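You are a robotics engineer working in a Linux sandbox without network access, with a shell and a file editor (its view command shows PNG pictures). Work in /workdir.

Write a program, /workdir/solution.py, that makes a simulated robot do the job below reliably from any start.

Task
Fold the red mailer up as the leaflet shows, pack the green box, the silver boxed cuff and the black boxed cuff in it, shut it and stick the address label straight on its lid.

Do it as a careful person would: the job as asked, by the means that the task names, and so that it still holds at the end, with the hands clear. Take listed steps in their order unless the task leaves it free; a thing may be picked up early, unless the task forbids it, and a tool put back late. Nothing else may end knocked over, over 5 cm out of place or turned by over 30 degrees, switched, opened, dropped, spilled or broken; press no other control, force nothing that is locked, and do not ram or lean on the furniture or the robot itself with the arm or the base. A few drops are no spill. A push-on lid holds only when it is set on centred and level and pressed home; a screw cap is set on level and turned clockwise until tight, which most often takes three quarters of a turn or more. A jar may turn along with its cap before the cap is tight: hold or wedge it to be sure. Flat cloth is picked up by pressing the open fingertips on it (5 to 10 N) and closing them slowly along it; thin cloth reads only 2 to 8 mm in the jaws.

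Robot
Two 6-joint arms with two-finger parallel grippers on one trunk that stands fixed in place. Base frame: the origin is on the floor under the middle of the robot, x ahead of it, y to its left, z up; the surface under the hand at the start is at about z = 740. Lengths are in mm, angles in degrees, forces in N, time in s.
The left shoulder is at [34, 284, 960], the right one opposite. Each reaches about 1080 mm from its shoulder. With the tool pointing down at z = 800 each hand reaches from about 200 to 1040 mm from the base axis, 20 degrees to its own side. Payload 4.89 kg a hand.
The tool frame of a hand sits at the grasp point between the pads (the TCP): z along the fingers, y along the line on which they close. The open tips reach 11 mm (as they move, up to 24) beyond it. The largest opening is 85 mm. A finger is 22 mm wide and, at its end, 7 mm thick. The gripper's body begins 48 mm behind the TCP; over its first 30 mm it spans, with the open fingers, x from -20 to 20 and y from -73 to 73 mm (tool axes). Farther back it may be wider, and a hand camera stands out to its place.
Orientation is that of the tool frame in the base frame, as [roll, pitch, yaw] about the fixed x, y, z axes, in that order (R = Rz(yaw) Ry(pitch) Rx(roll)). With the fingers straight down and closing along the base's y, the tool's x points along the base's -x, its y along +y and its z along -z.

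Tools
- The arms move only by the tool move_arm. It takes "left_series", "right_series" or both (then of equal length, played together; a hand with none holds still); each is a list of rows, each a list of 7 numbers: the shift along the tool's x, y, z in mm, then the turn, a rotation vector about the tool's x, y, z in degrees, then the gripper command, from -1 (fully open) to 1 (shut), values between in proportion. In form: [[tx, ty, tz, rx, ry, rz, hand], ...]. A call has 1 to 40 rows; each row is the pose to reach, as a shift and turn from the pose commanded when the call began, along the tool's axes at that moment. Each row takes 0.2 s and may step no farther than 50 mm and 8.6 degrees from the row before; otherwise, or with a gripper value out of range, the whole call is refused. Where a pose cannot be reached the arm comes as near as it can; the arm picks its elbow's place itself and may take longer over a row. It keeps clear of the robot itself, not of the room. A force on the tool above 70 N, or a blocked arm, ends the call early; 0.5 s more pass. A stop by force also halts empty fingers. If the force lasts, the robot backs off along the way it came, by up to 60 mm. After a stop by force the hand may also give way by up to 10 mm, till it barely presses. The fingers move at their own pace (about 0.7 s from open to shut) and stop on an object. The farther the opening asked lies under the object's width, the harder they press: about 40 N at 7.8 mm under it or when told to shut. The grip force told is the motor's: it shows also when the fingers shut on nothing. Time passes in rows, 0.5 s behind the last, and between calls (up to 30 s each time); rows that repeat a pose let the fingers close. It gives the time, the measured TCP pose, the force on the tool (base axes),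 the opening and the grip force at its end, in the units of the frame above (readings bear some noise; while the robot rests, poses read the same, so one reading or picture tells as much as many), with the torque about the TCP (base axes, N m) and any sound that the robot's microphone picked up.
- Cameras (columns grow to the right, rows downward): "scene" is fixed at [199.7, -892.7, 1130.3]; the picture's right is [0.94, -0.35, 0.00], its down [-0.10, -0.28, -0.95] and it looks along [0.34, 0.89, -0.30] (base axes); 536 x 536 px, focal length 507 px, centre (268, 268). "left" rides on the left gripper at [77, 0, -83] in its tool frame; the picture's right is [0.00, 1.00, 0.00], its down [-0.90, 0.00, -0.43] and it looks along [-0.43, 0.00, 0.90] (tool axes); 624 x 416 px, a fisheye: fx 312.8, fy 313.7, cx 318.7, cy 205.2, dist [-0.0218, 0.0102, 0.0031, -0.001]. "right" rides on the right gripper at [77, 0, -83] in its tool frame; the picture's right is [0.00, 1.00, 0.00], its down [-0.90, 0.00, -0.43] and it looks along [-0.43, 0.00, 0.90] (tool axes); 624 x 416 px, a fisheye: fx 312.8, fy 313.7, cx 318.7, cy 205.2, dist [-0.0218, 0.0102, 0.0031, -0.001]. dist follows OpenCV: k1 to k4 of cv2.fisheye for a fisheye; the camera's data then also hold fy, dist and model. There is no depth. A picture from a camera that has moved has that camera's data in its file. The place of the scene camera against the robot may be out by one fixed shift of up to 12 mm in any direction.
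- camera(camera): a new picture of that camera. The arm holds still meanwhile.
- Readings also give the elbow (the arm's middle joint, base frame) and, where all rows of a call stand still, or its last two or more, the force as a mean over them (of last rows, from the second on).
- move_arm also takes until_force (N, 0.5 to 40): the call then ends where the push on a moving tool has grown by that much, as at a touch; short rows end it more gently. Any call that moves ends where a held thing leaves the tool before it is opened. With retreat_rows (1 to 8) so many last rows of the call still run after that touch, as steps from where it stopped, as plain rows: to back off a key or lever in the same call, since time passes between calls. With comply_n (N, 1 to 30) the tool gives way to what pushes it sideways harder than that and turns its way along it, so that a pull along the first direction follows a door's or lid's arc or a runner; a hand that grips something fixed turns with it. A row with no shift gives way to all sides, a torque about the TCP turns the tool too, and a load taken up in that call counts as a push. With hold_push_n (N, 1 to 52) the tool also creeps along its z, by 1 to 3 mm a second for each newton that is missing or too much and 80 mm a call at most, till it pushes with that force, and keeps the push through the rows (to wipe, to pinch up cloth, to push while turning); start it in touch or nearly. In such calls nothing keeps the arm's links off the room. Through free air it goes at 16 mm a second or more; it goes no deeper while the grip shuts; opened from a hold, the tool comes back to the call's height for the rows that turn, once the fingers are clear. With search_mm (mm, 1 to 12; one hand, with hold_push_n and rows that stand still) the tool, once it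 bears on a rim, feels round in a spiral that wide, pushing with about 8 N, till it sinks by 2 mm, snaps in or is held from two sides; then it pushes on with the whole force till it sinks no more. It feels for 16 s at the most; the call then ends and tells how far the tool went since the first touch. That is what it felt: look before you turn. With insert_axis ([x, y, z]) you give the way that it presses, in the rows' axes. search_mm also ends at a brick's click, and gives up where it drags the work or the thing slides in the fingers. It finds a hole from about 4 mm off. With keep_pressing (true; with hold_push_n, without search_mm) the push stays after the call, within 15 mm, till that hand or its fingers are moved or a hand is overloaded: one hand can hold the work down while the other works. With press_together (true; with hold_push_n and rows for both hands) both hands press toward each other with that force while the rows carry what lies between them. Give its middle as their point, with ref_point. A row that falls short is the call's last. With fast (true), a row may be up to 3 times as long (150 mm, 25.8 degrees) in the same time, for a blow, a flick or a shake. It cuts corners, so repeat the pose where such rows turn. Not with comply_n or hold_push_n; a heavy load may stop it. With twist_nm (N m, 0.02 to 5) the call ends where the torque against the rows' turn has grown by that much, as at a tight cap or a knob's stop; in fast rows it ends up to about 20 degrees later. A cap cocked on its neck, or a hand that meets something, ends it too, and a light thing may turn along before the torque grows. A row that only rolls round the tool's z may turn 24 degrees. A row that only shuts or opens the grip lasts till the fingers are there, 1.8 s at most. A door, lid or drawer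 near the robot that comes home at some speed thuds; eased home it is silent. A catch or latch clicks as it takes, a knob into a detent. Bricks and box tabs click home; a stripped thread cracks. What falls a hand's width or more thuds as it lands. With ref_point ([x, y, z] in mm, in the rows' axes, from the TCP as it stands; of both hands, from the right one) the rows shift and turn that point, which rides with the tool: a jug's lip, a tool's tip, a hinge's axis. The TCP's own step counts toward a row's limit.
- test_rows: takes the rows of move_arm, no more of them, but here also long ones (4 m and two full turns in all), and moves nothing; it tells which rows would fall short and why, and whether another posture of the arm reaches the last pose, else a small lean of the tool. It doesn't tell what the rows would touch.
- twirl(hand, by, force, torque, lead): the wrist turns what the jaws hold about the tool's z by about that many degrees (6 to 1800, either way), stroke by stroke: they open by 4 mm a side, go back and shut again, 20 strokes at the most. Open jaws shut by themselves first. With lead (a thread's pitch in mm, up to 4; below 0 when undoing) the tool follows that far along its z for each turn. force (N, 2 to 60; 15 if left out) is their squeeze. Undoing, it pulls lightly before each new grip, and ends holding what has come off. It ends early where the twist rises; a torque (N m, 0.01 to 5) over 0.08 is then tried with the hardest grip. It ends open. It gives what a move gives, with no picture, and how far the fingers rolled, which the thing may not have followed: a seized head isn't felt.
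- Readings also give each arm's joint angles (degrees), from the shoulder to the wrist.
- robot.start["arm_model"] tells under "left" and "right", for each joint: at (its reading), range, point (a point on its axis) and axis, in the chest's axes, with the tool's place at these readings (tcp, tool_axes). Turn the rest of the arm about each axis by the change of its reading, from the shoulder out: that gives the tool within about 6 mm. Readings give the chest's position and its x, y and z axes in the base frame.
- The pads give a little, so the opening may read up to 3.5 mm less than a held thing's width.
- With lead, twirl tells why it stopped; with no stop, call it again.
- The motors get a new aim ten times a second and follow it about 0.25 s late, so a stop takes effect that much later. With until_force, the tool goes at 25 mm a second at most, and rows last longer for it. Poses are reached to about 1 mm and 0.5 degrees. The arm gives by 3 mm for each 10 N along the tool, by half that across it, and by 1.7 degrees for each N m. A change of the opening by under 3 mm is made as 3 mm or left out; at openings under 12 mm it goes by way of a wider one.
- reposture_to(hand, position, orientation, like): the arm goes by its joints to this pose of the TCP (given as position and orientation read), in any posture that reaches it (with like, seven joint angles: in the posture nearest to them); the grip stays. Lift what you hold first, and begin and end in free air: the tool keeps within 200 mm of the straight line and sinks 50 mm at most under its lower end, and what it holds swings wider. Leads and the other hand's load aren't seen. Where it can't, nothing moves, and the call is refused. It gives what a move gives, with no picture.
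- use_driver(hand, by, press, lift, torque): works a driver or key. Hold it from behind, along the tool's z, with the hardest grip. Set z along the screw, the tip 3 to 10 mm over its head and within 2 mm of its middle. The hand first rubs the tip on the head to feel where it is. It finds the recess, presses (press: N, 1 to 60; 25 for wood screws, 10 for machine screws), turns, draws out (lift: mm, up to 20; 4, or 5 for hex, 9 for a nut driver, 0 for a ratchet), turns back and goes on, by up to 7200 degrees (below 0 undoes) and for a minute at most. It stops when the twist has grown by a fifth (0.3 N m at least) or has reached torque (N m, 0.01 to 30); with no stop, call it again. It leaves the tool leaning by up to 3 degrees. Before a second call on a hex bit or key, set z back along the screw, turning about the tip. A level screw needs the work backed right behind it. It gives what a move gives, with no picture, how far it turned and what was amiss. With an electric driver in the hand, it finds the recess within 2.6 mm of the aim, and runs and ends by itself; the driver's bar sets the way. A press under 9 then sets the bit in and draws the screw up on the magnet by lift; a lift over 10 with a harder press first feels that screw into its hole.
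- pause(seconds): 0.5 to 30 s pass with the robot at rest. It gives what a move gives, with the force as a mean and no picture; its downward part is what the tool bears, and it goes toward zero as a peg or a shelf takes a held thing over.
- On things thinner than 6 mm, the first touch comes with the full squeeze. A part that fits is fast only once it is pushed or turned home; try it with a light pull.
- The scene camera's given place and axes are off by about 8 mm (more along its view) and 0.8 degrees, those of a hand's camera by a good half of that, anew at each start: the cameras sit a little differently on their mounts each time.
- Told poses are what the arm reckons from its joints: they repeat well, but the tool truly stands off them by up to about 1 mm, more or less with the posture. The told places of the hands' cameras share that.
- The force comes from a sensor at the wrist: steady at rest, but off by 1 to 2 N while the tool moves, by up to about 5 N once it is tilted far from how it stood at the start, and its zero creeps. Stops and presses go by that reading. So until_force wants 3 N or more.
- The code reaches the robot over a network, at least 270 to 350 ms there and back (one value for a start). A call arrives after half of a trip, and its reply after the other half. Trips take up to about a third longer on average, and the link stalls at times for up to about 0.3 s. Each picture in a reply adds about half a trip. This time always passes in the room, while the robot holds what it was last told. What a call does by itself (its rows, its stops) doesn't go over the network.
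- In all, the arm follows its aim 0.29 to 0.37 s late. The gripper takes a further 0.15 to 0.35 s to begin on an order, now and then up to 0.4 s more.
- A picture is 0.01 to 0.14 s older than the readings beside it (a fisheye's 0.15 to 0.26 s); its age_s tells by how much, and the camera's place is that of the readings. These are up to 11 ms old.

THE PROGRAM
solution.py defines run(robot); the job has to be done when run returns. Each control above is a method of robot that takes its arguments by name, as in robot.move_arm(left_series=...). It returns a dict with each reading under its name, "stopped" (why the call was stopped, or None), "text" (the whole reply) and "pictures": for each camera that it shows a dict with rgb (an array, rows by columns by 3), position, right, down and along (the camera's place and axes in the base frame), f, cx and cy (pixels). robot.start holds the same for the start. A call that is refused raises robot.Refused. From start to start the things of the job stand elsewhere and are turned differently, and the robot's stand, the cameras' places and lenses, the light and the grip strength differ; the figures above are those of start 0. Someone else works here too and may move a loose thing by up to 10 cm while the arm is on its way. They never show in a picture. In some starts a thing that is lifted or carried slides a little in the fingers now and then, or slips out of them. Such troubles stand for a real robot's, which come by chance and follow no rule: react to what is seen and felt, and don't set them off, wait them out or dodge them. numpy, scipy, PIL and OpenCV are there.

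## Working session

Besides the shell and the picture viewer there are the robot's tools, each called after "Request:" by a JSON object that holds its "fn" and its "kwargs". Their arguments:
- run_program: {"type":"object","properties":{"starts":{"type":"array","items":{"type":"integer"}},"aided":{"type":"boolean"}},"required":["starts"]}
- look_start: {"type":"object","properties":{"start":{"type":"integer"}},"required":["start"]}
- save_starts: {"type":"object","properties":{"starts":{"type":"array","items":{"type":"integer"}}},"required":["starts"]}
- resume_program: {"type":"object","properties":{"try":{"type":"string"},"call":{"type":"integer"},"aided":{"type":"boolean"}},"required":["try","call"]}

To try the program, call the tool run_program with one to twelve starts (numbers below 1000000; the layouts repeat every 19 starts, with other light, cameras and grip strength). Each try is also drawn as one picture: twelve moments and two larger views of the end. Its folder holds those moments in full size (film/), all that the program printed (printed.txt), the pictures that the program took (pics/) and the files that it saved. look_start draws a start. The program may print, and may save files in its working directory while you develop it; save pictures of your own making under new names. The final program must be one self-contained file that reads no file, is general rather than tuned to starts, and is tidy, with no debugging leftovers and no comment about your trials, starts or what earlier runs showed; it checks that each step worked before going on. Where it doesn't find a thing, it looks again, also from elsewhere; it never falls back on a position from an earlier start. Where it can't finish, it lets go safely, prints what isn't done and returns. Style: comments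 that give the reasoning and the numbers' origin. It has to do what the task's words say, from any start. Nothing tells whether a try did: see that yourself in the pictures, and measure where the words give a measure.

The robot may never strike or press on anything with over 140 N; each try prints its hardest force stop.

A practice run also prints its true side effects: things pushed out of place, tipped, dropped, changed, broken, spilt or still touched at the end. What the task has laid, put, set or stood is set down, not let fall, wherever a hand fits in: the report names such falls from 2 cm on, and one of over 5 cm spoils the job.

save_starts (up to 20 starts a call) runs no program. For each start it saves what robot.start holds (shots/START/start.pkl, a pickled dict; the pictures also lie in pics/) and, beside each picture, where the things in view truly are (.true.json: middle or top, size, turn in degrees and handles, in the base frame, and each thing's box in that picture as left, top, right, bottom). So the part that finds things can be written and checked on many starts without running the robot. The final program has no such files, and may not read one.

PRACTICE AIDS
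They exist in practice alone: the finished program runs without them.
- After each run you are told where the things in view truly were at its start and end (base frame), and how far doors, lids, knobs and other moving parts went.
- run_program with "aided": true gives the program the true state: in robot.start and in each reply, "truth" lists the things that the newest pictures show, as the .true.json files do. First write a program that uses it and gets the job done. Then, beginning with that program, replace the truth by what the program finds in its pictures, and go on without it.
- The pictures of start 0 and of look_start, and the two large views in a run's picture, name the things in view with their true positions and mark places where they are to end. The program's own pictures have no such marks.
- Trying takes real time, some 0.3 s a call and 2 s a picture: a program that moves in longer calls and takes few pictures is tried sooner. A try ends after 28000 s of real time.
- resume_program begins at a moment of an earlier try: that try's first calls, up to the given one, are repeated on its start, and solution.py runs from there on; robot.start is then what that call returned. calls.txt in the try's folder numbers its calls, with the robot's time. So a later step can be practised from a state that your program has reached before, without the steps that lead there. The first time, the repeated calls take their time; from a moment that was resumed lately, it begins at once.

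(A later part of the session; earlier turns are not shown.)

Request:
{"fn": "run_program", "kwargs": {"starts": [3,4,6,8,10,11,12,13,15,16,17,18], "aided": true}}

```text
start 3: the program ran to its end; ended at 1144 s after 623 calls; force stops 1, the hardest at 70 N; side effects: none; picture: runs/089_start3/film.png
truly, at the start (base frame, mm): red mailer middle [439.0, 45.0, 741.0], turned -102.0 degrees; green box middle [515.0, 413.0, 751.0], turned -2.0 degrees; red mailer inside top [443.0, 45.0, 743.0], turned -102.0 degrees; boxed cuff middle [692.0, -239.0, 774.0], turned -17.0 degrees; boxed cuff middle [536.0, -299.0, 774.0], turned -179.0 degrees; address label middle [727.0, 339.0, 815.0], turned -86.0 degrees; label feeder middle [760.0, 341.0, 777.0], turned -86.0 degrees; red mailer right lid wing middle [618.0, -127.0, 741.0], turned to 0.0 degrees (shut 90.0, open 0.0); red mailer right back ear middle [513.0, -113.0, 741.0], turned to 0.0 degrees (shut 90.0, open 0.0); red mailer left lid wing middle [672.0, 132.0, 741.0], turned to 0.0 degrees (shut 90.0, open 0.0); red mailer left back ear middle [570.0, 161.0, 741.0], turned to 0.0 degrees (shut 90.0, open 0.0); red mailer lid middle [645.0, 3.0, 741.0], turned to -0.0 degrees (shut 90.0, open 0.0); red mailer left inner wall middle [487.0, 279.0, 741.0], turned to 0.0 degrees (shut 90.0, open 0.0); red mailer right wall top middle [399.0, -146.0, 741.0], turned to 0.0 degrees (shut 90.0, open 0.0); red mailer right outer wall middle [408.0, -104.0, 741.0], turned to -0.0 degrees (shut 90.0, open 0.0); red mailer back wall middle [543.0, 24.0, 741.0], turned to -0.0 degrees (shut 90.0, open 0.0)
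truly, at the end (base frame, mm): address label middle [506.0, -102.0, 820.0], turned -90.0 degrees; red mailer right wall top middle [506.0, -188.0, 820.0], turned to 93.0 degrees (shut 90.0, open 0.0); red mailer lid middle [506.0, -78.0, 818.0], turned to 91.5 degrees (shut 90.0, open 0.0); red mailer right lid wing middle [508.0, -180.0, 788.0], turned to 89.3 degrees (shut 90.0, open 0.0); red mailer right inner wall middle [506.0, -184.0, 781.0], turned to 86.4 degrees (shut 90.0, open 0.0); red mailer right outer wall middle [506.0, -191.0, 781.0], turned to 89.7 degrees (shut 90.0, open 0.0); red mailer back wall middle [571.0, -77.0, 781.0], turned to 90.6 degrees (shut 90.0, open 0.0); red mailer tuck flap middle [441.0, -78.0, 780.0], turned to 88.2 degrees (shut 90.0, open 0.0); red mailer front wall middle [438.0, -78.0, 781.0], turned to 89.4 degrees (shut 90.0, open 0.0); red mailer left wall top middle [504.0, 33.0, 820.0], turned to 92.7 degrees (shut 90.0, open 0.0); red mailer left lid wing middle [506.0, 25.0, 788.0], turned to 89.3 degrees (shut 90.0, open 0.0); red mailer left inner wall middle [504.0, 29.0, 781.0], turned to 86.8 degrees (shut 90.0, open 0.0); red mailer left outer wall middle [504.0, 36.0, 781.0], turned to 89.7 degrees (shut 90.0, open 0.0); label feeder middle [760.0, 341.0, 777.0], turned -86.0 degrees
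truly, parts that move: red mailer right lid wing turns from 90 (shut) to 0 (open) degrees: 0 at the start, -14.6 to 167.7 on the way, 89.3 at the end; red mailer right back ear turns from 90 (shut) to 0 (open) degrees: 0 at the start, -78.8 to 157.4 on the way, 89.6 at the end; red mailer left lid wing turns from 90 (shut) to 0 (open) degrees: 0 at the start, 0 to 168.8 on the way, 89.3 at the end; red mailer left back ear turns from 90 (shut) to 0 (open) degrees: 0 at the start, -39.1 to 161.5 on the way, 89.6 at the end; red mailer lid turns from 90 (shut) to 0 (open) degrees: -0 at the start, -61.5 to 91.5 on the way, 91.5 at the end; red mailer left inner wall turns from 90 (shut) to 0 (open) degrees: 0 at the start, 0 to 105.1 on the way, 86.8 at the end; red mailer right wall top turns from 90 (shut) to 0 (open) degrees: 0 at the start, 0 to 94.7 on the way, 93 at the end; red mailer right outer wall turns from 90 (shut) to 0 (open) degrees: -0 at the start, -0 to 90.3 on the way, 89.7 at the end
raise_front: stopped in row 3 (right hand): the force on the tool passed its limit at 70 N (the readings are from after the stop); the commanded pose is now the measured one
raise_front: creases out of place: {'front': 60}
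The mailer is folded, packed, shut and labelled.
end 1143.3 calls 623

start 4: the program ran to its end; ended at 1123 s after 603 calls; force stops 0; side effects: none; picture: runs/089_start4/film.png
truly, at the start (base frame, mm): red mailer middle [432.0, 6.0, 741.0], turned -76.0 degrees; green box middle [434.0, 392.0, 751.0], turned -104.0 degrees; red mailer inside top [436.0, 7.0, 743.0], turned -76.0 degrees; boxed cuff middle [599.0, -200.0, 774.0], turned -14.0 degrees; boxed cuff middle [664.0, -333.0, 774.0], turned -27.0 degrees; address label middle [649.0, 400.0, 815.0], turned -108.0 degrees; red mailer right back ear middle [567.0, -106.0, 741.0], turned to 0.0 degrees (shut 90.0, open 0.0); red mailer right lid wing middle [668.0, -72.0, 742.0], turned to 0.0 degrees (shut 90.0, open 0.0); label feeder middle [680.0, 390.0, 777.0], turned -108.0 degrees; red mailer right wall top middle [479.0, -185.0, 741.0], turned to 0.0 degrees (shut 90.0, open 0.0); red mailer right inner wall middle [489.0, -226.0, 741.0], turned to 0.0 degrees (shut 90.0, open 0.0); red mailer right outer wall middle [469.0, -143.0, 741.0], turned to -0.0 degrees (shut 90.0, open 0.0); red mailer left lid wing middle [605.0, 184.0, 742.0], turned to 0.0 degrees (shut 90.0, open 0.0); red mailer back wall middle [535.0, 31.0, 741.0], turned to 0.0 degrees (shut 90.0, open 0.0); red mailer lid middle [636.0, 56.0, 742.0], turned to 0.0 degrees (shut 90.0, open 0.0); red mailer left back ear middle [500.0, 167.0, 741.0], turned to 0.0 degrees (shut 90.0, open 0.0)
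truly, at the end (base frame, mm): address label middle [505.0, -101.0, 820.0], turned -88.0 degrees; red mailer right wall top middle [506.0, -185.0, 820.0], turned to 93.2 degrees (shut 90.0, open 0.0); red mailer lid middle [506.0, -75.0, 818.0], turned to 91.5 degrees (shut 90.0, open 0.0); red mailer right lid wing middle [508.0, -177.0, 788.0], turned to 89.3 degrees (shut 90.0, open 0.0); red mailer right inner wall middle [506.0, -181.0, 781.0], turned to 86.3 degrees (shut 90.0, open 0.0); red mailer right outer wall middle [506.0, -188.0, 781.0], turned to 89.7 degrees (shut 90.0, open 0.0); red mailer back wall middle [572.0, -74.0, 781.0], turned to 90.6 degrees (shut 90.0, open 0.0); red mailer tuck flap middle [442.0, -75.0, 780.0], turned to 88.2 degrees (shut 90.0, open 0.0); red mailer front wall middle [439.0, -75.0, 781.0], turned to 89.4 degrees (shut 90.0, open 0.0); red mailer left wall top middle [505.0, 36.0, 820.0], turned to 92.7 degrees (shut 90.0, open 0.0); red mailer left lid wing middle [507.0, 28.0, 788.0], turned to 89.3 degrees (shut 90.0, open 0.0); red mailer left inner wall middle [505.0, 32.0, 781.0], turned to 86.7 degrees (shut 90.0, open 0.0); red mailer left outer wall middle [505.0, 39.0, 781.0], turned to 89.7 degrees (shut 90.0, open 0.0); label feeder middle [680.0, 390.0, 777.0], turned -108.0 degrees
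truly, parts that move: red mailer right back ear turns from 90 (shut) to 0 (open) degrees: 0 at the start, -78.8 to 159 on the way, 89.6 at the end; red mailer right lid wing turns from 90 (shut) to 0 (open) degrees: 0 at the start, -13 to 168.3 on the way, 89.3 at the end; red mailer right wall top turns from 90 (shut) to 0 (open) degrees: 0 at the start, 0 to 94.9 on the way, 93.2 at the end; red mailer right inner wall turns from 90 (shut) to 0 (open) degrees: 0 at the start, 0 to 110.6 on the way, 86.3 at the end; red mailer right outer wall turns from 90 (shut) to 0 (open) degrees: -0 at the start, -0 to 90.3 on the way, 89.7 at the end; red mailer left lid wing turns from 90 (shut) to 0 (open) degrees: 0 at the start, 0 to 170.2 on the way, 89.3 at the end; red mailer back wall turns from 90 (shut) to 0 (open) degrees: 0 at the start, 0 to 162.2 on the way, 90.6 at the end; red mailer lid turns from 90 (shut) to 0 (open) degrees: 0 at the start, -60.7 to 91.5 on the way, 91.5 at the end
The mailer is folded, packed, shut and labelled.
end 1121.9 calls 603

start 6: the program ran to its end; ended at 1165 s after 645 calls; force stops 0; side effects: none; picture: runs/089_start6/film.png
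truly, at the start (base frame, mm): red mailer middle [340.0, 24.0, 741.0], turned -101.0 degrees; green box middle [358.0, 446.0, 751.0], turned -142.0 degrees; red mailer inside top [344.0, 23.0, 743.0], turned -101.0 degrees; boxed cuff middle [720.0, -99.0, 774.0], turned -102.0 degrees; boxed cuff middle [538.0, -266.0, 774.0], turned -115.0 degrees; address label middle [562.0, 357.0, 815.0], turned -81.0 degrees; label feeder middle [594.0, 362.0, 777.0], turned -81.0 degrees; red mailer right lid wing middle [523.0, -145.0, 741.0], turned to 0.0 degrees (shut 90.0, open 0.0); red mailer right back ear middle [417.0, -133.0, 741.0], turned to 0.0 degrees (shut 90.0, open 0.0); red mailer lid middle [547.0, -15.0, 741.0], turned to -0.0 degrees (shut 90.0, open 0.0); red mailer tuck flap middle [646.0, -34.0, 741.0], turned to -0.0 degrees (shut 90.0, open 0.0); red mailer back wall middle [445.0, 4.0, 741.0], turned to -0.0 degrees (shut 90.0, open 0.0); red mailer right outer wall middle [312.0, -126.0, 741.0], turned to -0.0 degrees (shut 90.0, open 0.0); red mailer right wall top middle [304.0, -168.0, 741.0], turned to 0.0 degrees (shut 90.0, open 0.0); red mailer right inner wall middle [296.0, -210.0, 741.0], turned to 0.0 degrees (shut 90.0, open 0.0); red mailer left inner wall middle [385.0, 258.0, 741.0], turned to 0.0 degrees (shut 90.0, open 0.0)
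truly, at the end (base frame, mm): address label middle [503.0, -102.0, 820.0], turned -91.0 degrees; red mailer right wall top middle [501.0, -188.0, 820.0], turned to 94.4 degrees (shut 90.0, open 0.0); red mailer lid middle [504.0, -78.0, 818.0], turned to 91.5 degrees (shut 90.0, open 0.0); red mailer right lid wing middle [503.0, -180.0, 788.0], turned to 89.3 degrees (shut 90.0, open 0.0); red mailer right inner wall middle [501.0, -184.0, 781.0], turned to 85.1 degrees (shut 90.0, open 0.0); red mailer right outer wall middle [501.0, -191.0, 781.0], turned to 89.7 degrees (shut 90.0, open 0.0); red mailer back wall middle [569.0, -79.0, 781.0], turned to 90.6 degrees (shut 90.0, open 0.0); red mailer tuck flap middle [439.0, -77.0, 780.0], turned to 88.2 degrees (shut 90.0, open 0.0); red mailer front wall middle [436.0, -77.0, 781.0], turned to 89.4 degrees (shut 90.0, open 0.0); red mailer left wall top middle [505.0, 33.0, 820.0], turned to 93.2 degrees (shut 90.0, open 0.0); red mailer left lid wing middle [506.0, 25.0, 788.0], turned to 89.3 degrees (shut 90.0, open 0.0); red mailer left inner wall middle [505.0, 29.0, 781.0], turned to 86.3 degrees (shut 90.0, open 0.0); red mailer left outer wall middle [505.0, 36.0, 781.0], turned to 89.7 degrees (shut 90.0, open 0.0); label feeder middle [594.0, 362.0, 777.0], turned -81.0 degrees; mailer leaflet middle [898.0, 42.0, 873.0], turned -86.0 degrees
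truly, parts that move: red mailer right lid wing turns from 90 (shut) to 0 (open) degrees: 0 at the start, -14.1 to 168.2 on the way, 89.3 at the end; red mailer right back ear turns from 90 (shut) to 0 (open) degrees: 0 at the start, -78.8 to 159.3 on the way, 89.6 at the end; red mailer lid turns from 90 (shut) to 0 (open) degrees: -0 at the start, -61.5 to 91.5 on the way, 91.5 at the end; red mailer tuck flap turns from 90 (shut) to 0 (open) degrees: -0 at the start, -0 to 115.9 on the way, 88.2 at the end; red mailer back wall turns from 90 (shut) to 0 (open) degrees: -0 at the start, -0 to 162.4 on the way, 90.6 at the end; red mailer right outer wall turns from 90 (shut) to 0 (open) degrees: -0 at the start, -0 to 90.3 on the way, 89.7 at the end; red mailer right wall top turns from 90 (shut) to 0 (open) degrees: 0 at the start, 0 to 94.7 on the way, 94.4 at the end; red mailer right inner wall turns from 90 (shut) to 0 (open) degrees: 0 at the start, 0 to 111 on the way, 85.1 at the end
The mailer is folded, packed, shut and labelled.
end 1164.3 calls 645

start 8: the program ran to its end; ended at 570 s after 321 calls; force stops 1, the hardest at 70 N; side effects: none; picture: runs/089_start8/film.png
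truly, at the start (base frame, mm): red mailer middle [398.0, 69.0, 741.0], turned -110.0 degrees; green box middle [373.0, 382.0, 751.0], turned 106.0 degrees; red mailer inside top [401.0, 67.0, 743.0], turned -110.0 degrees; boxed cuff middle [654.0, -167.0, 774.0], turned -14.0 degrees; boxed cuff middle [561.0, -337.0, 774.0], turned 150.0 degrees; address label middle [583.0, 359.0, 815.0], turned -103.0 degrees; label feeder middle [616.0, 352.0, 777.0], turned -103.0 degrees; red mailer left inner wall middle [478.0, 293.0, 741.0], turned to 0.0 degrees (shut 90.0, open 0.0); red mailer right lid wing middle [551.0, -127.0, 741.0], turned to 0.0 degrees (shut 90.0, open 0.0); red mailer left wall top middle [464.0, 253.0, 741.0], turned to 0.0 degrees (shut 90.0, open 0.0); red mailer left back ear middle [544.0, 165.0, 741.0], turned to 0.0 degrees (shut 90.0, open 0.0); red mailer left outer wall middle [449.0, 213.0, 741.0], turned to -0.0 degrees (shut 90.0, open 0.0); red mailer tuck flap middle [690.0, -37.0, 741.0], turned to -0.0 degrees (shut 90.0, open 0.0); red mailer lid middle [596.0, -3.0, 741.0], turned to -0.0 degrees (shut 90.0, open 0.0); red mailer right back ear middle [448.0, -99.0, 741.0], turned to 0.0 degrees (shut 90.0, open 0.0); red mailer left lid wing middle [640.0, 121.0, 741.0], turned to 0.0 degrees (shut 90.0, open 0.0)
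truly, at the end (base frame, mm): red mailer middle [511.0, -164.0, 741.0], turned -89.0 degrees; green box middle [373.0, 382.0, 751.0], turned 106.0 degrees; red mailer inside top [515.0, -164.0, 743.0], turned -89.0 degrees; boxed cuff middle [692.0, -630.0, 774.0], turned 0.0 degrees; boxed cuff middle [536.0, -630.0, 774.0], turned 180.0 degrees; address label middle [583.0, 359.0, 815.0], turned -103.0 degrees; red mailer tuck flap middle [580.0, -163.0, 979.0], turned to -4.3 degrees (shut 90.0, open 0.0); red mailer lid middle [594.0, -163.0, 880.0], turned to 30.2 degrees (shut 90.0, open 0.0); red mailer left lid wing middle [592.0, -31.0, 880.0], turned to 0.0 degrees (shut 90.0, open 0.0); red mailer right lid wing middle [599.0, -295.0, 880.0], turned to -4.8 degrees (shut 90.0, open 0.0); red mailer left back ear middle [561.0, -51.0, 788.0], turned to 85.4 degrees (shut 90.0, open 0.0); red mailer right inner wall middle [513.0, -314.0, 841.0], turned to 49.6 degrees (shut 90.0, open 0.0); red mailer back wall middle [591.0, -163.0, 779.0], turned to 69.4 degrees (shut 90.0, open 0.0); red mailer left front ear middle [471.0, -54.0, 781.0], turned to 87.2 degrees (shut 90.0, open 0.0); red mailer front wall middle [443.0, -165.0, 781.0], turned to 87.8 degrees (shut 90.0, open 0.0); red mailer right back ear middle [564.0, -276.0, 788.0], turned to 85.3 degrees (shut 90.0, open 0.0)
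truly, parts that move: red mailer left inner wall turns from 90 (shut) to 0 (open) degrees: 0 at the start, 0 to 0 on the way, -0 at the end; red mailer right lid wing turns from 90 (shut) to 0 (open) degrees: 0 at the start, -11 to 79.4 on the way, -4.8 at the end; red mailer left wall top turns from 90 (shut) to 0 (open) degrees: 0 at the start, 0 to 0.5 on the way, 0.5 at the end; red mailer left back ear turns from 90 (shut) to 0 (open) degrees: 0 at the start, -38.6 to 166.6 on the way, 85.4 at the end; red mailer left outer wall turns from 90 (shut) to 0 (open) degrees: -0 at the start, -0 to -0 on the way, 0 at the end; red mailer tuck flap turns from 90 (shut) to 0 (open) degrees: -0 at the start, -18 to 3.6 on the way, -4.3 at the end; red mailer lid turns from 90 (shut) to 0 (open) degrees: -0 at the start, -59 to 58 on the way, 30.2 at the end; red mailer right back ear turns from 90 (shut) to 0 (open) degrees: 0 at the start, -78 to 158.9 on the way, 85.3 at the end
raise_front: stopped in row 3 (right hand): the force on the tool passed its limit at 70 N (the readings are from after the stop); the commanded pose is now the measured one
raise_front: creases out of place: {'front': 59}
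fold_side: the inner wall does not go in
Stopped: the left hand cannot reach its goal. Not done: fold the mailer, pack it, shut it, stick the label on.
end 570.2 calls 321

start 10: the program ran to its end; ended at 1113 s after 592 calls; force stops 0; side effects: none; picture: runs/089_start10/film.png
truly, at the start (base frame, mm): red mailer middle [361.0, 38.0, 741.0], turned -86.0 degrees; green box middle [432.0, 396.0, 751.0], turned 25.0 degrees; red mailer inside top [365.0, 38.0, 743.0], turned -86.0 degrees; boxed cuff middle [677.0, -226.0, 774.0], turned -75.0 degrees; boxed cuff middle [404.0, -318.0, 774.0], turned -76.0 degrees; address label middle [588.0, 347.0, 815.0], turned -97.0 degrees; label feeder middle [621.0, 343.0, 777.0], turned -97.0 degrees; red mailer left lid wing middle [561.0, 185.0, 741.0], turned to 0.0 degrees (shut 90.0, open 0.0); red mailer right lid wing middle [581.0, -78.0, 741.0], turned to 0.0 degrees (shut 90.0, open 0.0); red mailer right back ear middle [476.0, -94.0, 741.0], turned to 0.0 degrees (shut 90.0, open 0.0); red mailer left back ear middle [454.0, 185.0, 741.0], turned to 0.0 degrees (shut 90.0, open 0.0); red mailer right inner wall middle [379.0, -200.0, 741.0], turned to 0.0 degrees (shut 90.0, open 0.0); red mailer right wall top middle [375.0, -158.0, 741.0], turned to 0.0 degrees (shut 90.0, open 0.0); red mailer right outer wall middle [372.0, -115.0, 741.0], turned to -0.0 degrees (shut 90.0, open 0.0); red mailer left inner wall middle [343.0, 275.0, 741.0], turned to 0.0 degrees (shut 90.0, open 0.0); red mailer left wall top middle [346.0, 233.0, 741.0], turned to 0.0 degrees (shut 90.0, open 0.0)
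truly, at the end (base frame, mm): address label middle [508.0, -102.0, 820.0], turned -89.0 degrees; red mailer right wall top middle [509.0, -188.0, 820.0], turned to 93.8 degrees (shut 90.0, open 0.0); red mailer lid middle [509.0, -78.0, 818.0], turned to 91.5 degrees (shut 90.0, open 0.0); red mailer right lid wing middle [510.0, -180.0, 788.0], turned to 89.3 degrees (shut 90.0, open 0.0); red mailer right inner wall middle [509.0, -184.0, 781.0], turned to 85.6 degrees (shut 90.0, open 0.0); red mailer right outer wall middle [509.0, -191.0, 781.0], turned to 89.7 degrees (shut 90.0, open 0.0); red mailer back wall middle [574.0, -77.0, 781.0], turned to 90.6 degrees (shut 90.0, open 0.0); red mailer tuck flap middle [444.0, -78.0, 780.0], turned to 88.2 degrees (shut 90.0, open 0.0); red mailer front wall middle [441.0, -78.0, 781.0], turned to 89.4 degrees (shut 90.0, open 0.0); red mailer left wall top middle [507.0, 32.0, 820.0], turned to 93.0 degrees (shut 90.0, open 0.0); red mailer left lid wing middle [509.0, 23.0, 788.0], turned to 91.6 degrees (shut 90.0, open 0.0); red mailer left inner wall middle [507.0, 29.0, 781.0], turned to 86.5 degrees (shut 90.0, open 0.0); red mailer left outer wall middle [507.0, 36.0, 781.0], turned to 89.7 degrees (shut 90.0, open 0.0); label feeder middle [621.0, 343.0, 777.0], turned -97.0 degrees; mailer leaflet middle [895.0, 25.0, 873.0], turned -88.0 degrees
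truly, parts that move: red mailer left lid wing turns from 90 (shut) to 0 (open) degrees: 0 at the start, 0 to 169.3 on the way, 91.6 at the end; red mailer right lid wing turns from 90 (shut) to 0 (open) degrees: 0 at the start, -12.9 to 169.6 on the way, 89.3 at the end; red mailer right back ear turns from 90 (shut) to 0 (open) degrees: 0 at the start, -78.8 to 159.1 on the way, 89.6 at the end; red mailer left back ear turns from 90 (shut) to 0 (open) degrees: 0 at the start, -39.4 to 163.7 on the way, 89.6 at the end; red mailer right inner wall turns from 90 (shut) to 0 (open) degrees: 0 at the start, 0 to 110.6 on the way, 85.6 at the end; red mailer right wall top turns from 90 (shut) to 0 (open) degrees: 0 at the start, 0 to 94.5 on the way, 93.8 at the end; red mailer right outer wall turns from 90 (shut) to 0 (open) degrees: -0 at the start, -0 to 90.3 on the way, 89.7 at the end; red mailer left inner wall turns from 90 (shut) to 0 (open) degrees: 0 at the start, 0 to 106.7 on the way, 86.5 at the end
The mailer is folded, packed, shut and labelled.
end 1111.9 calls 592

start 11: the program ran to its end; ended at 1090 s after 591 calls; force stops 0; side effects: none; picture: runs/089_start11/film.png
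truly, at the start (base frame, mm): red mailer middle [437.0, -4.0, 741.0], turned -101.0 degrees; green box middle [396.0, 329.0, 751.0], turned 152.0 degrees; red mailer inside top [441.0, -5.0, 743.0], turned -101.0 degrees; boxed cuff middle [596.0, -295.0, 774.0], turned 2.0 degrees; boxed cuff middle [716.0, -250.0, 774.0], turned 167.0 degrees; address label middle [692.0, 261.0, 815.0], turned -74.0 degrees; red mailer right lid wing middle [619.0, -174.0, 741.0], turned to 0.0 degrees (shut 90.0, open 0.0); red mailer right back ear middle [513.0, -162.0, 741.0], turned to 0.0 degrees (shut 90.0, open 0.0); label feeder middle [724.0, 270.0, 777.0], turned -74.0 degrees; red mailer left inner wall middle [482.0, 229.0, 741.0], turned to 0.0 degrees (shut 90.0, open 0.0); red mailer left wall top middle [474.0, 188.0, 741.0], turned to 0.0 degrees (shut 90.0, open 0.0); red mailer left back ear middle [567.0, 113.0, 741.0], turned to 0.0 degrees (shut 90.0, open 0.0); red mailer left outer wall middle [466.0, 146.0, 741.0], turned to -0.0 degrees (shut 90.0, open 0.0); red mailer right outer wall middle [408.0, -155.0, 741.0], turned to -0.0 degrees (shut 90.0, open 0.0); red mailer right wall top middle [400.0, -197.0, 741.0], turned to 0.0 degrees (shut 90.0, open 0.0); red mailer lid middle [644.0, -44.0, 741.0], turned to -0.0 degrees (shut 90.0, open 0.0)
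truly, at the end (base frame, mm): address label middle [504.0, -99.0, 820.0], turned -89.0 degrees; red mailer right wall top middle [504.0, -185.0, 820.0], turned to 93.4 degrees (shut 90.0, open 0.0); red mailer lid middle [505.0, -75.0, 818.0], turned to 91.5 degrees (shut 90.0, open 0.0); red mailer right lid wing middle [506.0, -177.0, 788.0], turned to 89.3 degrees (shut 90.0, open 0.0); red mailer right inner wall middle [504.0, -181.0, 781.0], turned to 86.0 degrees (shut 90.0, open 0.0); red mailer right outer wall middle [504.0, -188.0, 781.0], turned to 89.7 degrees (shut 90.0, open 0.0); red mailer back wall middle [570.0, -75.0, 781.0], turned to 90.6 degrees (shut 90.0, open 0.0); red mailer tuck flap middle [441.0, -75.0, 780.0], turned to 88.2 degrees (shut 90.0, open 0.0); red mailer front wall middle [437.0, -75.0, 781.0], turned to 89.4 degrees (shut 90.0, open 0.0); red mailer left wall top middle [504.0, 36.0, 820.0], turned to 92.9 degrees (shut 90.0, open 0.0); red mailer left lid wing middle [506.0, 28.0, 788.0], turned to 89.3 degrees (shut 90.0, open 0.0); red mailer left inner wall middle [504.0, 32.0, 781.0], turned to 86.6 degrees (shut 90.0, open 0.0); red mailer left outer wall middle [504.0, 39.0, 781.0], turned to 89.7 degrees (shut 90.0, open 0.0); label feeder middle [724.0, 270.0, 777.0], turned -74.0 degrees; mailer leaflet middle [940.0, -35.0, 873.0], turned -85.0 degrees
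truly, parts that move: red mailer right lid wing turns from 90 (shut) to 0 (open) degrees: 0 at the start, -12.4 to 170.6 on the way, 89.3 at the end; red mailer right back ear turns from 90 (shut) to 0 (open) degrees: 0 at the start, -78.9 to 159.1 on the way, 89.6 at the end; red mailer left inner wall turns from 90 (shut) to 0 (open) degrees: 0 at the start, 0 to 99.4 on the way, 86.6 at the end; red mailer left wall top turns from 90 (shut) to 0 (open) degrees: 0 at the start, 0 to 98.9 on the way, 92.9 at the end; red mailer left back ear turns from 90 (shut) to 0 (open) degrees: 0 at the start, -39.1 to 164.4 on the way, 89.6 at the end; red mailer left outer wall turns from 90 (shut) to 0 (open) degrees: -0 at the start, -0 to 90.3 on the way, 89.7 at the end; red mailer right outer wall turns from 90 (shut) to 0 (open) degrees: -0 at the start, -0 to 90.3 on the way, 89.7 at the end; red mailer right wall top turns from 90 (shut) to 0 (open) degrees: 0 at the start, 0 to 94.9 on the way, 93.4 at the end
The mailer is folded, packed, shut and labelled.
end 1089.2 calls 591

start 12: the program ran to its end; ended at 1203 s after 657 calls; force stops 0; side effects: none; picture: runs/089_start12/film.png
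truly, at the start (base frame, mm): red mailer middle [475.0, 83.0, 741.0], turned -69.0 degrees; green box middle [483.0, 493.0, 751.0], turned -173.0 degrees; red mailer inside top [478.0, 84.0, 743.0], turned -69.0 degrees; boxed cuff middle [719.0, -143.0, 774.0], turned -84.0 degrees; boxed cuff middle [551.0, -240.0, 774.0], turned 25.0 degrees; address label middle [689.0, 390.0, 815.0], turned -84.0 degrees; label feeder middle [721.0, 394.0, 777.0], turned -84.0 degrees; red mailer left lid wing middle [622.0, 283.0, 741.0], turned to 0.0 degrees (shut 90.0, open 0.0); red mailer left back ear middle [521.0, 251.0, 741.0], turned to 0.0 degrees (shut 90.0, open 0.0); red mailer right outer wall middle [531.0, -60.0, 741.0], turned to -0.0 degrees (shut 90.0, open 0.0); red mailer right wall top middle [546.0, -100.0, 741.0], turned to 0.0 degrees (shut 90.0, open 0.0); red mailer right inner wall middle [562.0, -139.0, 741.0], turned to 0.0 degrees (shut 90.0, open 0.0); red mailer right back ear middle [624.0, -9.0, 741.0], turned to 0.0 degrees (shut 90.0, open 0.0); red mailer right front ear middle [429.0, -86.0, 741.0], turned to -0.0 degrees (shut 90.0, open 0.0); red mailer lid middle [671.0, 160.0, 741.0], turned to -0.0 degrees (shut 90.0, open 0.0); red mailer tuck flap middle [764.0, 197.0, 741.0], turned to -0.0 degrees (shut 90.0, open 0.0)
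truly, at the end (base frame, mm): red mailer middle [509.0, -75.0, 741.0], turned -89.0 degrees; address label middle [511.0, -100.0, 820.0], turned -89.0 degrees; red mailer right wall top middle [511.0, -185.0, 820.0], turned to 94.1 degrees (shut 90.0, open 0.0); red mailer lid middle [510.0, -75.0, 818.0], turned to 91.5 degrees (shut 90.0, open 0.0); red mailer right lid wing middle [512.0, -176.0, 788.0], turned to 92.4 degrees (shut 90.0, open 0.0); red mailer right inner wall middle [511.0, -182.0, 781.0], turned to 85.3 degrees (shut 90.0, open 0.0); red mailer right outer wall middle [511.0, -189.0, 781.0], turned to 89.7 degrees (shut 90.0, open 0.0); red mailer back wall middle [575.0, -74.0, 781.0], turned to 90.6 degrees (shut 90.0, open 0.0); red mailer tuck flap middle [446.0, -76.0, 780.0], turned to 88.2 degrees (shut 90.0, open 0.0); red mailer front wall middle [442.0, -76.0, 781.0], turned to 89.4 degrees (shut 90.0, open 0.0); red mailer left wall top middle [508.0, 35.0, 820.0], turned to 93.2 degrees (shut 90.0, open 0.0); red mailer left lid wing middle [510.0, 26.0, 788.0], turned to 91.6 degrees (shut 90.0, open 0.0); red mailer left inner wall middle [508.0, 31.0, 781.0], turned to 86.2 degrees (shut 90.0, open 0.0); red mailer left outer wall middle [508.0, 38.0, 781.0], turned to 89.7 degrees (shut 90.0, open 0.0); label feeder middle [721.0, 394.0, 777.0], turned -84.0 degrees
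truly, parts that move: red mailer left lid wing turns from 90 (shut) to 0 (open) degrees: 0 at the start, -0.3 to 169.4 on the way, 91.6 at the end; red mailer left back ear turns from 90 (shut) to 0 (open) degrees: 0 at the start, -78.9 to 165.3 on the way, 89.6 at the end; red mailer right outer wall turns from 90 (shut) to 0 (open) degrees: -0 at the start, -0 to 90.3 on the way, 89.7 at the end; red mailer right wall top turns from 90 (shut) to 0 (open) degrees: 0 at the start, 0 to 94.8 on the way, 94.1 at the end; red mailer right inner wall turns from 90 (shut) to 0 (open) degrees: 0 at the start, 0 to 110.8 on the way, 85.3 at the end; red mailer right back ear turns from 90 (shut) to 0 (open) degrees: 0 at the start, -78.9 to 160.6 on the way, 89.6 at the end; red mailer right front ear turns from 90 (shut) to 0 (open) degrees: -0 at the start, -78.8 to 165.4 on the way, 89.6 at the end; red mailer lid turns from 90 (shut) to 0 (open) degrees: -0 at the start, -59.8 to 91.5 on the way, 91.5 at the end
raise_back: the mailer does not look as it should
raise_back: creases out of place: {'back': 0, 'right wing': 47}
The mailer is folded, packed, shut and labelled.
end 1202.2 calls 657

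start 13: the program ran to its end; ended at 1106 s after 601 calls; force stops 0; side effects: none; picture: runs/089_start13/film.png
truly, at the start (base frame, mm): red mailer middle [465.0, 92.0, 741.0], turned -99.0 degrees; green box middle [406.0, 416.0, 751.0], turned -115.0 degrees; red mailer inside top [469.0, 92.0, 743.0], turned -99.0 degrees; boxed cuff middle [611.0, -147.0, 774.0], turned -9.0 degrees; boxed cuff middle [808.0, -237.0, 774.0], turned -97.0 degrees; address label middle [640.0, 377.0, 815.0], turned -109.0 degrees; red mailer right lid wing middle [652.0, -72.0, 741.0], turned to 0.0 degrees (shut 90.0, open 0.0); label feeder middle [672.0, 366.0, 777.0], turned -109.0 degrees; red mailer right back ear middle [546.0, -63.0, 741.0], turned to 0.0 degrees (shut 90.0, open 0.0); red mailer lid middle [673.0, 58.0, 741.0], turned to -0.0 degrees (shut 90.0, open 0.0); red mailer left inner wall middle [504.0, 327.0, 741.0], turned to 0.0 degrees (shut 90.0, open 0.0); red mailer tuck flap middle [773.0, 42.0, 741.0], turned to -0.0 degrees (shut 90.0, open 0.0); red mailer left back ear middle [591.0, 214.0, 741.0], turned to 0.0 degrees (shut 90.0, open 0.0); red mailer right wall top middle [434.0, -101.0, 741.0], turned to 0.0 degrees (shut 90.0, open 0.0); red mailer right inner wall middle [427.0, -143.0, 741.0], turned to 0.0 degrees (shut 90.0, open 0.0); red mailer left wall top middle [497.0, 286.0, 741.0], turned to 0.0 degrees (shut 90.0, open 0.0)
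truly, at the end (base frame, mm): red mailer middle [506.0, -77.0, 741.0], turned -88.0 degrees; address label middle [508.0, -103.0, 820.0], turned -88.0 degrees; red mailer right wall top middle [510.0, -187.0, 820.0], turned to 93.9 degrees (shut 90.0, open 0.0); red mailer lid middle [507.0, -77.0, 818.0], turned to 91.5 degrees (shut 90.0, open 0.0); red mailer right lid wing middle [511.0, -179.0, 788.0], turned to 89.3 degrees (shut 90.0, open 0.0); red mailer right inner wall middle [510.0, -183.0, 781.0], turned to 85.6 degrees (shut 90.0, open 0.0); red mailer right outer wall middle [510.0, -190.0, 781.0], turned to 89.7 degrees (shut 90.0, open 0.0); red mailer back wall middle [573.0, -75.0, 781.0], turned to 90.6 degrees (shut 90.0, open 0.0); red mailer tuck flap middle [443.0, -79.0, 780.0], turned to 88.2 degrees (shut 90.0, open 0.0); red mailer front wall middle [440.0, -79.0, 781.0], turned to 89.4 degrees (shut 90.0, open 0.0); red mailer left wall top middle [503.0, 33.0, 820.0], turned to 92.6 degrees (shut 90.0, open 0.0); red mailer left lid wing middle [505.0, 24.0, 788.0], turned to 92.1 degrees (shut 90.0, open 0.0); red mailer left inner wall middle [503.0, 29.0, 781.0], turned to 86.8 degrees (shut 90.0, open 0.0); red mailer left outer wall middle [503.0, 37.0, 781.0], turned to 89.7 degrees (shut 90.0, open 0.0); label feeder middle [672.0, 366.0, 777.0], turned -109.0 degrees
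truly, parts that move: red mailer right lid wing turns from 90 (shut) to 0 (open) degrees: 0 at the start, -12.7 to 169.6 on the way, 89.3 at the end; red mailer right back ear turns from 90 (shut) to 0 (open) degrees: 0 at the start, -78.8 to 158.9 on the way, 89.6 at the end; red mailer lid turns from 90 (shut) to 0 (open) degrees: -0 at the start, -60.2 to 91.5 on the way, 91.5 at the end; red mailer left inner wall turns from 90 (shut) to 0 (open) degrees: 0 at the start, 0 to 108.6 on the way, 86.8 at the end; red mailer tuck flap turns from 90 (shut) to 0 (open) degrees: -0 at the start, -0 to 116.8 on the way, 88.2 at the end; red mailer left back ear turns from 90 (shut) to 0 (open) degrees: 0 at the start, -78.8 to 165.5 on the way, 89.6 at the end; red mailer right wall top turns from 90 (shut) to 0 (open) degrees: 0 at the start, 0 to 94.5 on the way, 93.9 at the end; red mailer right inner wall turns from 90 (shut) to 0 (open) degrees: 0 at the start, 0 to 110.8 on the way, 85.6 at the end
The mailer is folded, packed, shut and labelled.
end 1105.8 calls 601

start 15: the program ran to its end; ended at 1154 s after 636 calls; force stops 1, the hardest at 70 N; side effects: none; picture: runs/089_start15/film.png
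truly, at the start (base frame, mm): red mailer middle [425.0, 14.0, 741.0], turned -80.0 degrees; green box middle [415.0, 380.0, 751.0], turned -72.0 degrees; red mailer inside top [429.0, 14.0, 743.0], turned -80.0 degrees; boxed cuff middle [688.0, -419.0, 774.0], turned 96.0 degrees; boxed cuff middle [712.0, -228.0, 774.0], turned -120.0 degrees; address label middle [648.0, 276.0, 815.0], turned -69.0 degrees; label feeder middle [679.0, 288.0, 777.0], turned -69.0 degrees; red mailer left lid wing middle [609.0, 181.0, 741.0], turned to 0.0 degrees (shut 90.0, open 0.0); red mailer left back ear middle [503.0, 170.0, 741.0], turned to 0.0 degrees (shut 90.0, open 0.0); red mailer lid middle [632.0, 51.0, 741.0], turned to -0.0 degrees (shut 90.0, open 0.0); red mailer tuck flap middle [732.0, 69.0, 741.0], turned to -0.0 degrees (shut 90.0, open 0.0); red mailer back wall middle [530.0, 33.0, 741.0], turned to -0.0 degrees (shut 90.0, open 0.0); red mailer left outer wall middle [398.0, 164.0, 741.0], turned to -0.0 degrees (shut 90.0, open 0.0); red mailer left wall top middle [390.0, 206.0, 741.0], turned to 0.0 degrees (shut 90.0, open 0.0); red mailer left inner wall middle [383.0, 248.0, 741.0], turned to 0.0 degrees (shut 90.0, open 0.0); red mailer right inner wall middle [468.0, -221.0, 741.0], turned to 0.0 degrees (shut 90.0, open 0.0)
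truly, at the end (base frame, mm): address label middle [509.0, -99.0, 820.0], turned -89.0 degrees; red mailer right wall top middle [509.0, -185.0, 820.0], turned to 92.8 degrees (shut 90.0, open 0.0); red mailer lid middle [510.0, -75.0, 818.0], turned to 91.5 degrees (shut 90.0, open 0.0); red mailer right lid wing middle [511.0, -177.0, 788.0], turned to 89.3 degrees (shut 90.0, open 0.0); red mailer right inner wall middle [509.0, -181.0, 781.0], turned to 86.7 degrees (shut 90.0, open 0.0); red mailer right outer wall middle [509.0, -188.0, 781.0], turned to 89.7 degrees (shut 90.0, open 0.0); red mailer back wall middle [576.0, -75.0, 781.0], turned to 90.6 degrees (shut 90.0, open 0.0); red mailer tuck flap middle [446.0, -74.0, 780.0], turned to 88.2 degrees (shut 90.0, open 0.0); red mailer front wall middle [443.0, -74.0, 781.0], turned to 89.4 degrees (shut 90.0, open 0.0); red mailer left wall top middle [510.0, 36.0, 820.0], turned to 92.8 degrees (shut 90.0, open 0.0); red mailer left lid wing middle [512.0, 28.0, 788.0], turned to 89.3 degrees (shut 90.0, open 0.0); red mailer left inner wall middle [510.0, 32.0, 781.0], turned to 86.6 degrees (shut 90.0, open 0.0); red mailer left outer wall middle [510.0, 39.0, 781.0], turned to 89.7 degrees (shut 90.0, open 0.0); label feeder middle [679.0, 288.0, 777.0], turned -68.0 degrees
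truly, parts that move: red mailer left lid wing turns from 90 (shut) to 0 (open) degrees: 0 at the start, 0 to 168.3 on the way, 89.3 at the end; red mailer left back ear turns from 90 (shut) to 0 (open) degrees: 0 at the start, -78.8 to 164.9 on the way, 89.6 at the end; red mailer lid turns from 90 (shut) to 0 (open) degrees: -0 at the start, -61.2 to 91.5 on the way, 91.5 at the end; red mailer tuck flap turns from 90 (shut) to 0 (open) degrees: -0 at the start, -0 to 116.8 on the way, 88.2 at the end; red mailer back wall turns from 90 (shut) to 0 (open) degrees: -0 at the start, -0 to 162.2 on the way, 90.6 at the end; red mailer left outer wall turns from 90 (shut) to 0 (open) degrees: -0 at the start, -0 to 90.3 on the way, 89.7 at the end; red mailer left wall top turns from 90 (shut) to 0 (open) degrees: 0 at the start, 0 to 99.3 on the way, 92.8 at the end; red mailer left inner wall turns from 90 (shut) to 0 (open) degrees: 0 at the start, 0 to 101.3 on the way, 86.6 at the end
raise_front: stopped in row 3 (right hand): the force on the tool passed its limit at 70 N (the readings are from after the stop); the commanded pose is now the measured one
raise_front: creases out of place: {'front': 59}
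The mailer is folded, packed, shut and labelled.
end 1153.4 calls 636

start 16: the program ran to its end; ended at 773 s after 437 calls; force stops 0; side effects: none; picture: runs/089_start16/film.png
truly, at the start (base frame, mm): red mailer middle [520.0, 25.0, 741.0], turned -84.0 degrees; green box middle [539.0, 394.0, 751.0], turned -62.0 degrees; red mailer inside top [524.0, 25.0, 743.0], turned -84.0 degrees; boxed cuff middle [827.0, -272.0, 774.0], turned 99.0 degrees; boxed cuff middle [610.0, -350.0, 774.0], turned -69.0 degrees; address label middle [749.0, 339.0, 815.0], turned -126.0 degrees; red mailer right inner wall middle [546.0, -212.0, 741.0], turned to 0.0 degrees (shut 90.0, open 0.0); red mailer right wall top middle [541.0, -170.0, 741.0], turned to 0.0 degrees (shut 90.0, open 0.0); red mailer right outer wall middle [536.0, -127.0, 741.0], turned to -0.0 degrees (shut 90.0, open 0.0); red mailer right back ear middle [639.0, -103.0, 741.0], turned to 0.0 degrees (shut 90.0, open 0.0); label feeder middle [776.0, 319.0, 777.0], turned -126.0 degrees; red mailer right front ear middle [431.0, -126.0, 741.0], turned to -0.0 degrees (shut 90.0, open 0.0); red mailer right lid wing middle [743.0, -83.0, 741.0], turned to 0.0 degrees (shut 90.0, open 0.0); red mailer left lid wing middle [714.0, 179.0, 741.0], turned to 0.0 degrees (shut 90.0, open 0.0); red mailer back wall middle [625.0, 36.0, 741.0], turned to -0.0 degrees (shut 90.0, open 0.0); red mailer left back ear middle [608.0, 176.0, 741.0], turned to 0.0 degrees (shut 90.0, open 0.0)
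truly, at the end (base frame, mm): red mailer middle [492.0, -341.0, 741.0], turned -87.0 degrees; green box middle [504.0, -336.0, 754.0], turned 3.0 degrees; red mailer inside top [496.0, -341.0, 743.0], turned -87.0 degrees; boxed cuff middle [494.0, -415.0, 777.0], turned -177.0 degrees; boxed cuff middle [540.0, -630.0, 774.0], turned 0.0 degrees; address label middle [749.0, 339.0, 815.0], turned -126.0 degrees; red mailer tuck flap middle [596.0, -337.0, 982.0], turned to 1.3 degrees (shut 90.0, open 0.0); red mailer right lid wing middle [579.0, -470.0, 884.0], turned to -0.5 degrees (shut 90.0, open 0.0); red mailer lid middle [573.0, -338.0, 884.0], turned to -14.5 degrees (shut 90.0, open 0.0); red mailer right wall top middle [497.0, -451.0, 820.0], turned to 93.2 degrees (shut 90.0, open 0.0); red mailer right inner wall middle [497.0, -448.0, 781.0], turned to 86.2 degrees (shut 90.0, open 0.0); red mailer right outer wall middle [497.0, -455.0, 781.0], turned to 89.7 degrees (shut 90.0, open 0.0); red mailer left lid wing middle [567.0, -206.0, 884.0], turned to 0.0 degrees (shut 90.0, open 0.0); red mailer right back ear middle [533.0, -450.0, 779.0], turned to 89.6 degrees (shut 90.0, open 0.0); red mailer front wall middle [425.0, -344.0, 781.0], turned to 89.4 degrees (shut 90.0, open 0.0); red mailer back wall middle [558.0, -338.0, 781.0], turned to 90.8 degrees (shut 90.0, open 0.0)
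truly, parts that move: red mailer right inner wall turns from 90 (shut) to 0 (open) degrees: 0 at the start, 0 to 110.6 on the way, 86.2 at the end; red mailer right wall top turns from 90 (shut) to 0 (open) degrees: 0 at the start, 0 to 94.5 on the way, 93.2 at the end; red mailer right outer wall turns from 90 (shut) to 0 (open) degrees: -0 at the start, -0 to 90.3 on the way, 89.7 at the end; red mailer right back ear turns from 90 (shut) to 0 (open) degrees: 0 at the start, -78.8 to 159.2 on the way, 89.6 at the end; red mailer right front ear turns from 90 (shut) to 0 (open) degrees: -0 at the start, -78.8 to 166.1 on the way, 89.6 at the end; red mailer right lid wing turns from 90 (shut) to 0 (open) degrees: 0 at the start, -14.4 to 79.5 on the way, -0.5 at the end; red mailer left lid wing turns from 90 (shut) to 0 (open) degrees: 0 at the start, 0 to 0 on the way, 0 at the end; red mailer back wall turns from 90 (shut) to 0 (open) degrees: -0 at the start, -0 to 162.4 on the way, 90.8 at the end
Stopped: the mailer does not look as it should. Not done: pack it, shut it, stick the label on.
end 772.8 calls 437

start 17: the program ran to its end; ended at 1116 s after 606 calls; force stops 0; side effects: none; picture: runs/089_start17/film.png
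truly, at the start (base frame, mm): red mailer middle [439.0, 121.0, 741.0], turned -74.0 degrees; green box middle [465.0, 478.0, 751.0], turned -92.0 degrees; red mailer inside top [442.0, 122.0, 743.0], turned -74.0 degrees; boxed cuff middle [627.0, -159.0, 774.0], turned 122.0 degrees; boxed cuff middle [600.0, -274.0, 774.0], turned 5.0 degrees; address label middle [663.0, 391.0, 815.0], turned -80.0 degrees; label feeder middle [695.0, 396.0, 777.0], turned -80.0 degrees; red mailer left lid wing middle [604.0, 306.0, 741.0], turned to 0.0 degrees (shut 90.0, open 0.0); red mailer right inner wall middle [505.0, -108.0, 741.0], turned to 0.0 degrees (shut 90.0, open 0.0); red mailer right wall top middle [493.0, -68.0, 741.0], turned to 0.0 degrees (shut 90.0, open 0.0); red mailer right outer wall middle [481.0, -26.0, 741.0], turned to -0.0 degrees (shut 90.0, open 0.0); red mailer left back ear middle [500.0, 284.0, 741.0], turned to 0.0 degrees (shut 90.0, open 0.0); red mailer right back ear middle [578.0, 15.0, 741.0], turned to 0.0 degrees (shut 90.0, open 0.0); red mailer tuck flap middle [737.0, 208.0, 741.0], turned to -0.0 degrees (shut 90.0, open 0.0); red mailer right front ear middle [377.0, -43.0, 741.0], turned to -0.0 degrees (shut 90.0, open 0.0); red mailer lid middle [641.0, 179.0, 741.0], turned to -0.0 degrees (shut 90.0, open 0.0)
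truly, at the end (base frame, mm): address label middle [504.0, -101.0, 820.0], turned -89.0 degrees; red mailer right wall top middle [504.0, -187.0, 820.0], turned to 93.9 degrees (shut 90.0, open 0.0); red mailer lid middle [505.0, -77.0, 818.0], turned to 91.5 degrees (shut 90.0, open 0.0); red mailer right lid wing middle [506.0, -179.0, 788.0], turned to 89.3 degrees (shut 90.0, open 0.0); red mailer right inner wall middle [504.0, -183.0, 781.0], turned to 85.6 degrees (shut 90.0, open 0.0); red mailer right outer wall middle [504.0, -190.0, 781.0], turned to 89.7 degrees (shut 90.0, open 0.0); red mailer back wall middle [570.0, -77.0, 781.0], turned to 90.6 degrees (shut 90.0, open 0.0); red mailer tuck flap middle [440.0, -77.0, 780.0], turned to 88.2 degrees (shut 90.0, open 0.0); red mailer front wall middle [437.0, -77.0, 781.0], turned to 89.4 degrees (shut 90.0, open 0.0); red mailer left wall top middle [504.0, 34.0, 820.0], turned to 93.2 degrees (shut 90.0, open 0.0); red mailer left lid wing middle [506.0, 26.0, 788.0], turned to 89.3 degrees (shut 90.0, open 0.0); red mailer left inner wall middle [504.0, 30.0, 781.0], turned to 86.2 degrees (shut 90.0, open 0.0); red mailer left outer wall middle [504.0, 37.0, 781.0], turned to 89.7 degrees (shut 90.0, open 0.0); label feeder middle [695.0, 396.0, 777.0], turned -80.0 degrees
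truly, parts that move: red mailer left lid wing turns from 90 (shut) to 0 (open) degrees: 0 at the start, 0 to 167.6 on the way, 89.3 at the end; red mailer right inner wall turns from 90 (shut) to 0 (open) degrees: 0 at the start, 0 to 110.7 on the way, 85.6 at the end; red mailer right wall top turns from 90 (shut) to 0 (open) degrees: 0 at the start, 0 to 94.5 on the way, 93.9 at the end; red mailer right outer wall turns from 90 (shut) to 0 (open) degrees: -0 at the start, -0 to 90.3 on the way, 89.7 at the end; red mailer left back ear turns from 90 (shut) to 0 (open) degrees: 0 at the start, -78.8 to 163.9 on the way, 89.6 at the end; red mailer right back ear turns from 90 (shut) to 0 (open) degrees: 0 at the start, -78.8 to 159.3 on the way, 89.6 at the end; red mailer tuck flap turns from 90 (shut) to 0 (open) degrees: -0 at the start, -0 to 113.9 on the way, 88.2 at the end; red mailer right front ear turns from 90 (shut) to 0 (open) degrees: -0 at the start, -78.9 to 165.6 on the way, 89.6 at the end
The mailer is folded, packed, shut and labelled.
end 1115.5 calls 606

start 18: the program ran to its end; ended at 1099 s after 597 calls; force stops 0; side effects: none; picture: runs/089_start18/film.png
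truly, at the start (base frame, mm): red mailer middle [345.0, -6.0, 741.0], turned -101.0 degrees; green box middle [335.0, 355.0, 751.0], turned -29.0 degrees; red mailer inside top [349.0, -7.0, 743.0], turned -101.0 degrees; boxed cuff middle [375.0, -322.0, 774.0], turned -151.0 degrees; boxed cuff middle [647.0, -252.0, 774.0], turned -124.0 degrees; address label middle [548.0, 310.0, 815.0], turned -88.0 degrees; label feeder middle [581.0, 312.0, 777.0], turned -88.0 degrees; red mailer right lid wing middle [525.0, -177.0, 741.0], turned to 0.0 degrees (shut 90.0, open 0.0); red mailer right back ear middle [420.0, -164.0, 741.0], turned to 0.0 degrees (shut 90.0, open 0.0); red mailer left lid wing middle [577.0, 81.0, 741.0], turned to 0.0 degrees (shut 90.0, open 0.0); red mailer lid middle [551.0, -48.0, 741.0], turned to -0.0 degrees (shut 90.0, open 0.0); red mailer right wall top middle [306.0, -198.0, 741.0], turned to 0.0 degrees (shut 90.0, open 0.0); red mailer right inner wall middle [297.0, -239.0, 741.0], turned to 0.0 degrees (shut 90.0, open 0.0); red mailer right outer wall middle [314.0, -156.0, 741.0], turned to -0.0 degrees (shut 90.0, open 0.0); red mailer back wall middle [449.0, -27.0, 741.0], turned to -0.0 degrees (shut 90.0, open 0.0); red mailer left back ear middle [475.0, 111.0, 741.0], turned to 0.0 degrees (shut 90.0, open 0.0)
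truly, at the end (base frame, mm): address label middle [506.0, -102.0, 820.0], turned -88.0 degrees; red mailer right wall top middle [508.0, -187.0, 820.0], turned to 94.3 degrees (shut 90.0, open 0.0); red mailer lid middle [506.0, -77.0, 818.0], turned to 91.5 degrees (shut 90.0, open 0.0); red mailer right lid wing middle [510.0, -179.0, 788.0], turned to 89.3 degrees (shut 90.0, open 0.0); red mailer right inner wall middle [508.0, -183.0, 781.0], turned to 85.2 degrees (shut 90.0, open 0.0); red mailer right outer wall middle [508.0, -190.0, 781.0], turned to 89.7 degrees (shut 90.0, open 0.0); red mailer back wall middle [571.0, -75.0, 781.0], turned to 90.6 degrees (shut 90.0, open 0.0); red mailer tuck flap middle [441.0, -79.0, 780.0], turned to 88.2 degrees (shut 90.0, open 0.0); red mailer front wall middle [438.0, -79.0, 781.0], turned to 89.4 degrees (shut 90.0, open 0.0); red mailer left wall top middle [502.0, 33.0, 820.0], turned to 92.6 degrees (shut 90.0, open 0.0); red mailer left lid wing middle [504.0, 26.0, 788.0], turned to 89.3 degrees (shut 90.0, open 0.0); red mailer left inner wall middle [502.0, 30.0, 781.0], turned to 86.8 degrees (shut 90.0, open 0.0); red mailer left outer wall middle [502.0, 37.0, 781.0], turned to 89.7 degrees (shut 90.0, open 0.0); label feeder middle [581.0, 312.0, 777.0], turned -87.0 degrees; mailer leaflet middle [891.0, 62.0, 873.0], turned -88.0 degrees
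truly, parts that move: red mailer right lid wing turns from 90 (shut) to 0 (open) degrees: 0 at the start, -13.2 to 170.6 on the way, 89.3 at the end; red mailer right back ear turns from 90 (shut) to 0 (open) degrees: 0 at the start, -78.8 to 158.9 on the way, 89.6 at the end; red mailer left lid wing turns from 90 (shut) to 0 (open) degrees: 0 at the start, 0 to 169.5 on the way, 89.3 at the end; red mailer lid turns from 90 (shut) to 0 (open) degrees: -0 at the start, -60.7 to 91.5 on the way, 91.5 at the end; red mailer right wall top turns from 90 (shut) to 0 (open) degrees: 0 at the start, 0 to 94.8 on the way, 94.3 at the end; red mailer right inner wall turns from 90 (shut) to 0 (open) degrees: 0 at the start, 0 to 110.7 on the way, 85.2 at the end; red mailer right outer wall turns from 90 (shut) to 0 (open) degrees: -0 at the start, -0 to 90.3 on the way, 89.7 at the end; red mailer back wall turns from 90 (shut) to 0 (open) degrees: -0 at the start, -0 to 162.3 on the way, 90.6 at the end
The mailer is folded, packed, shut and labelled.
end 1098.2 calls 597
```

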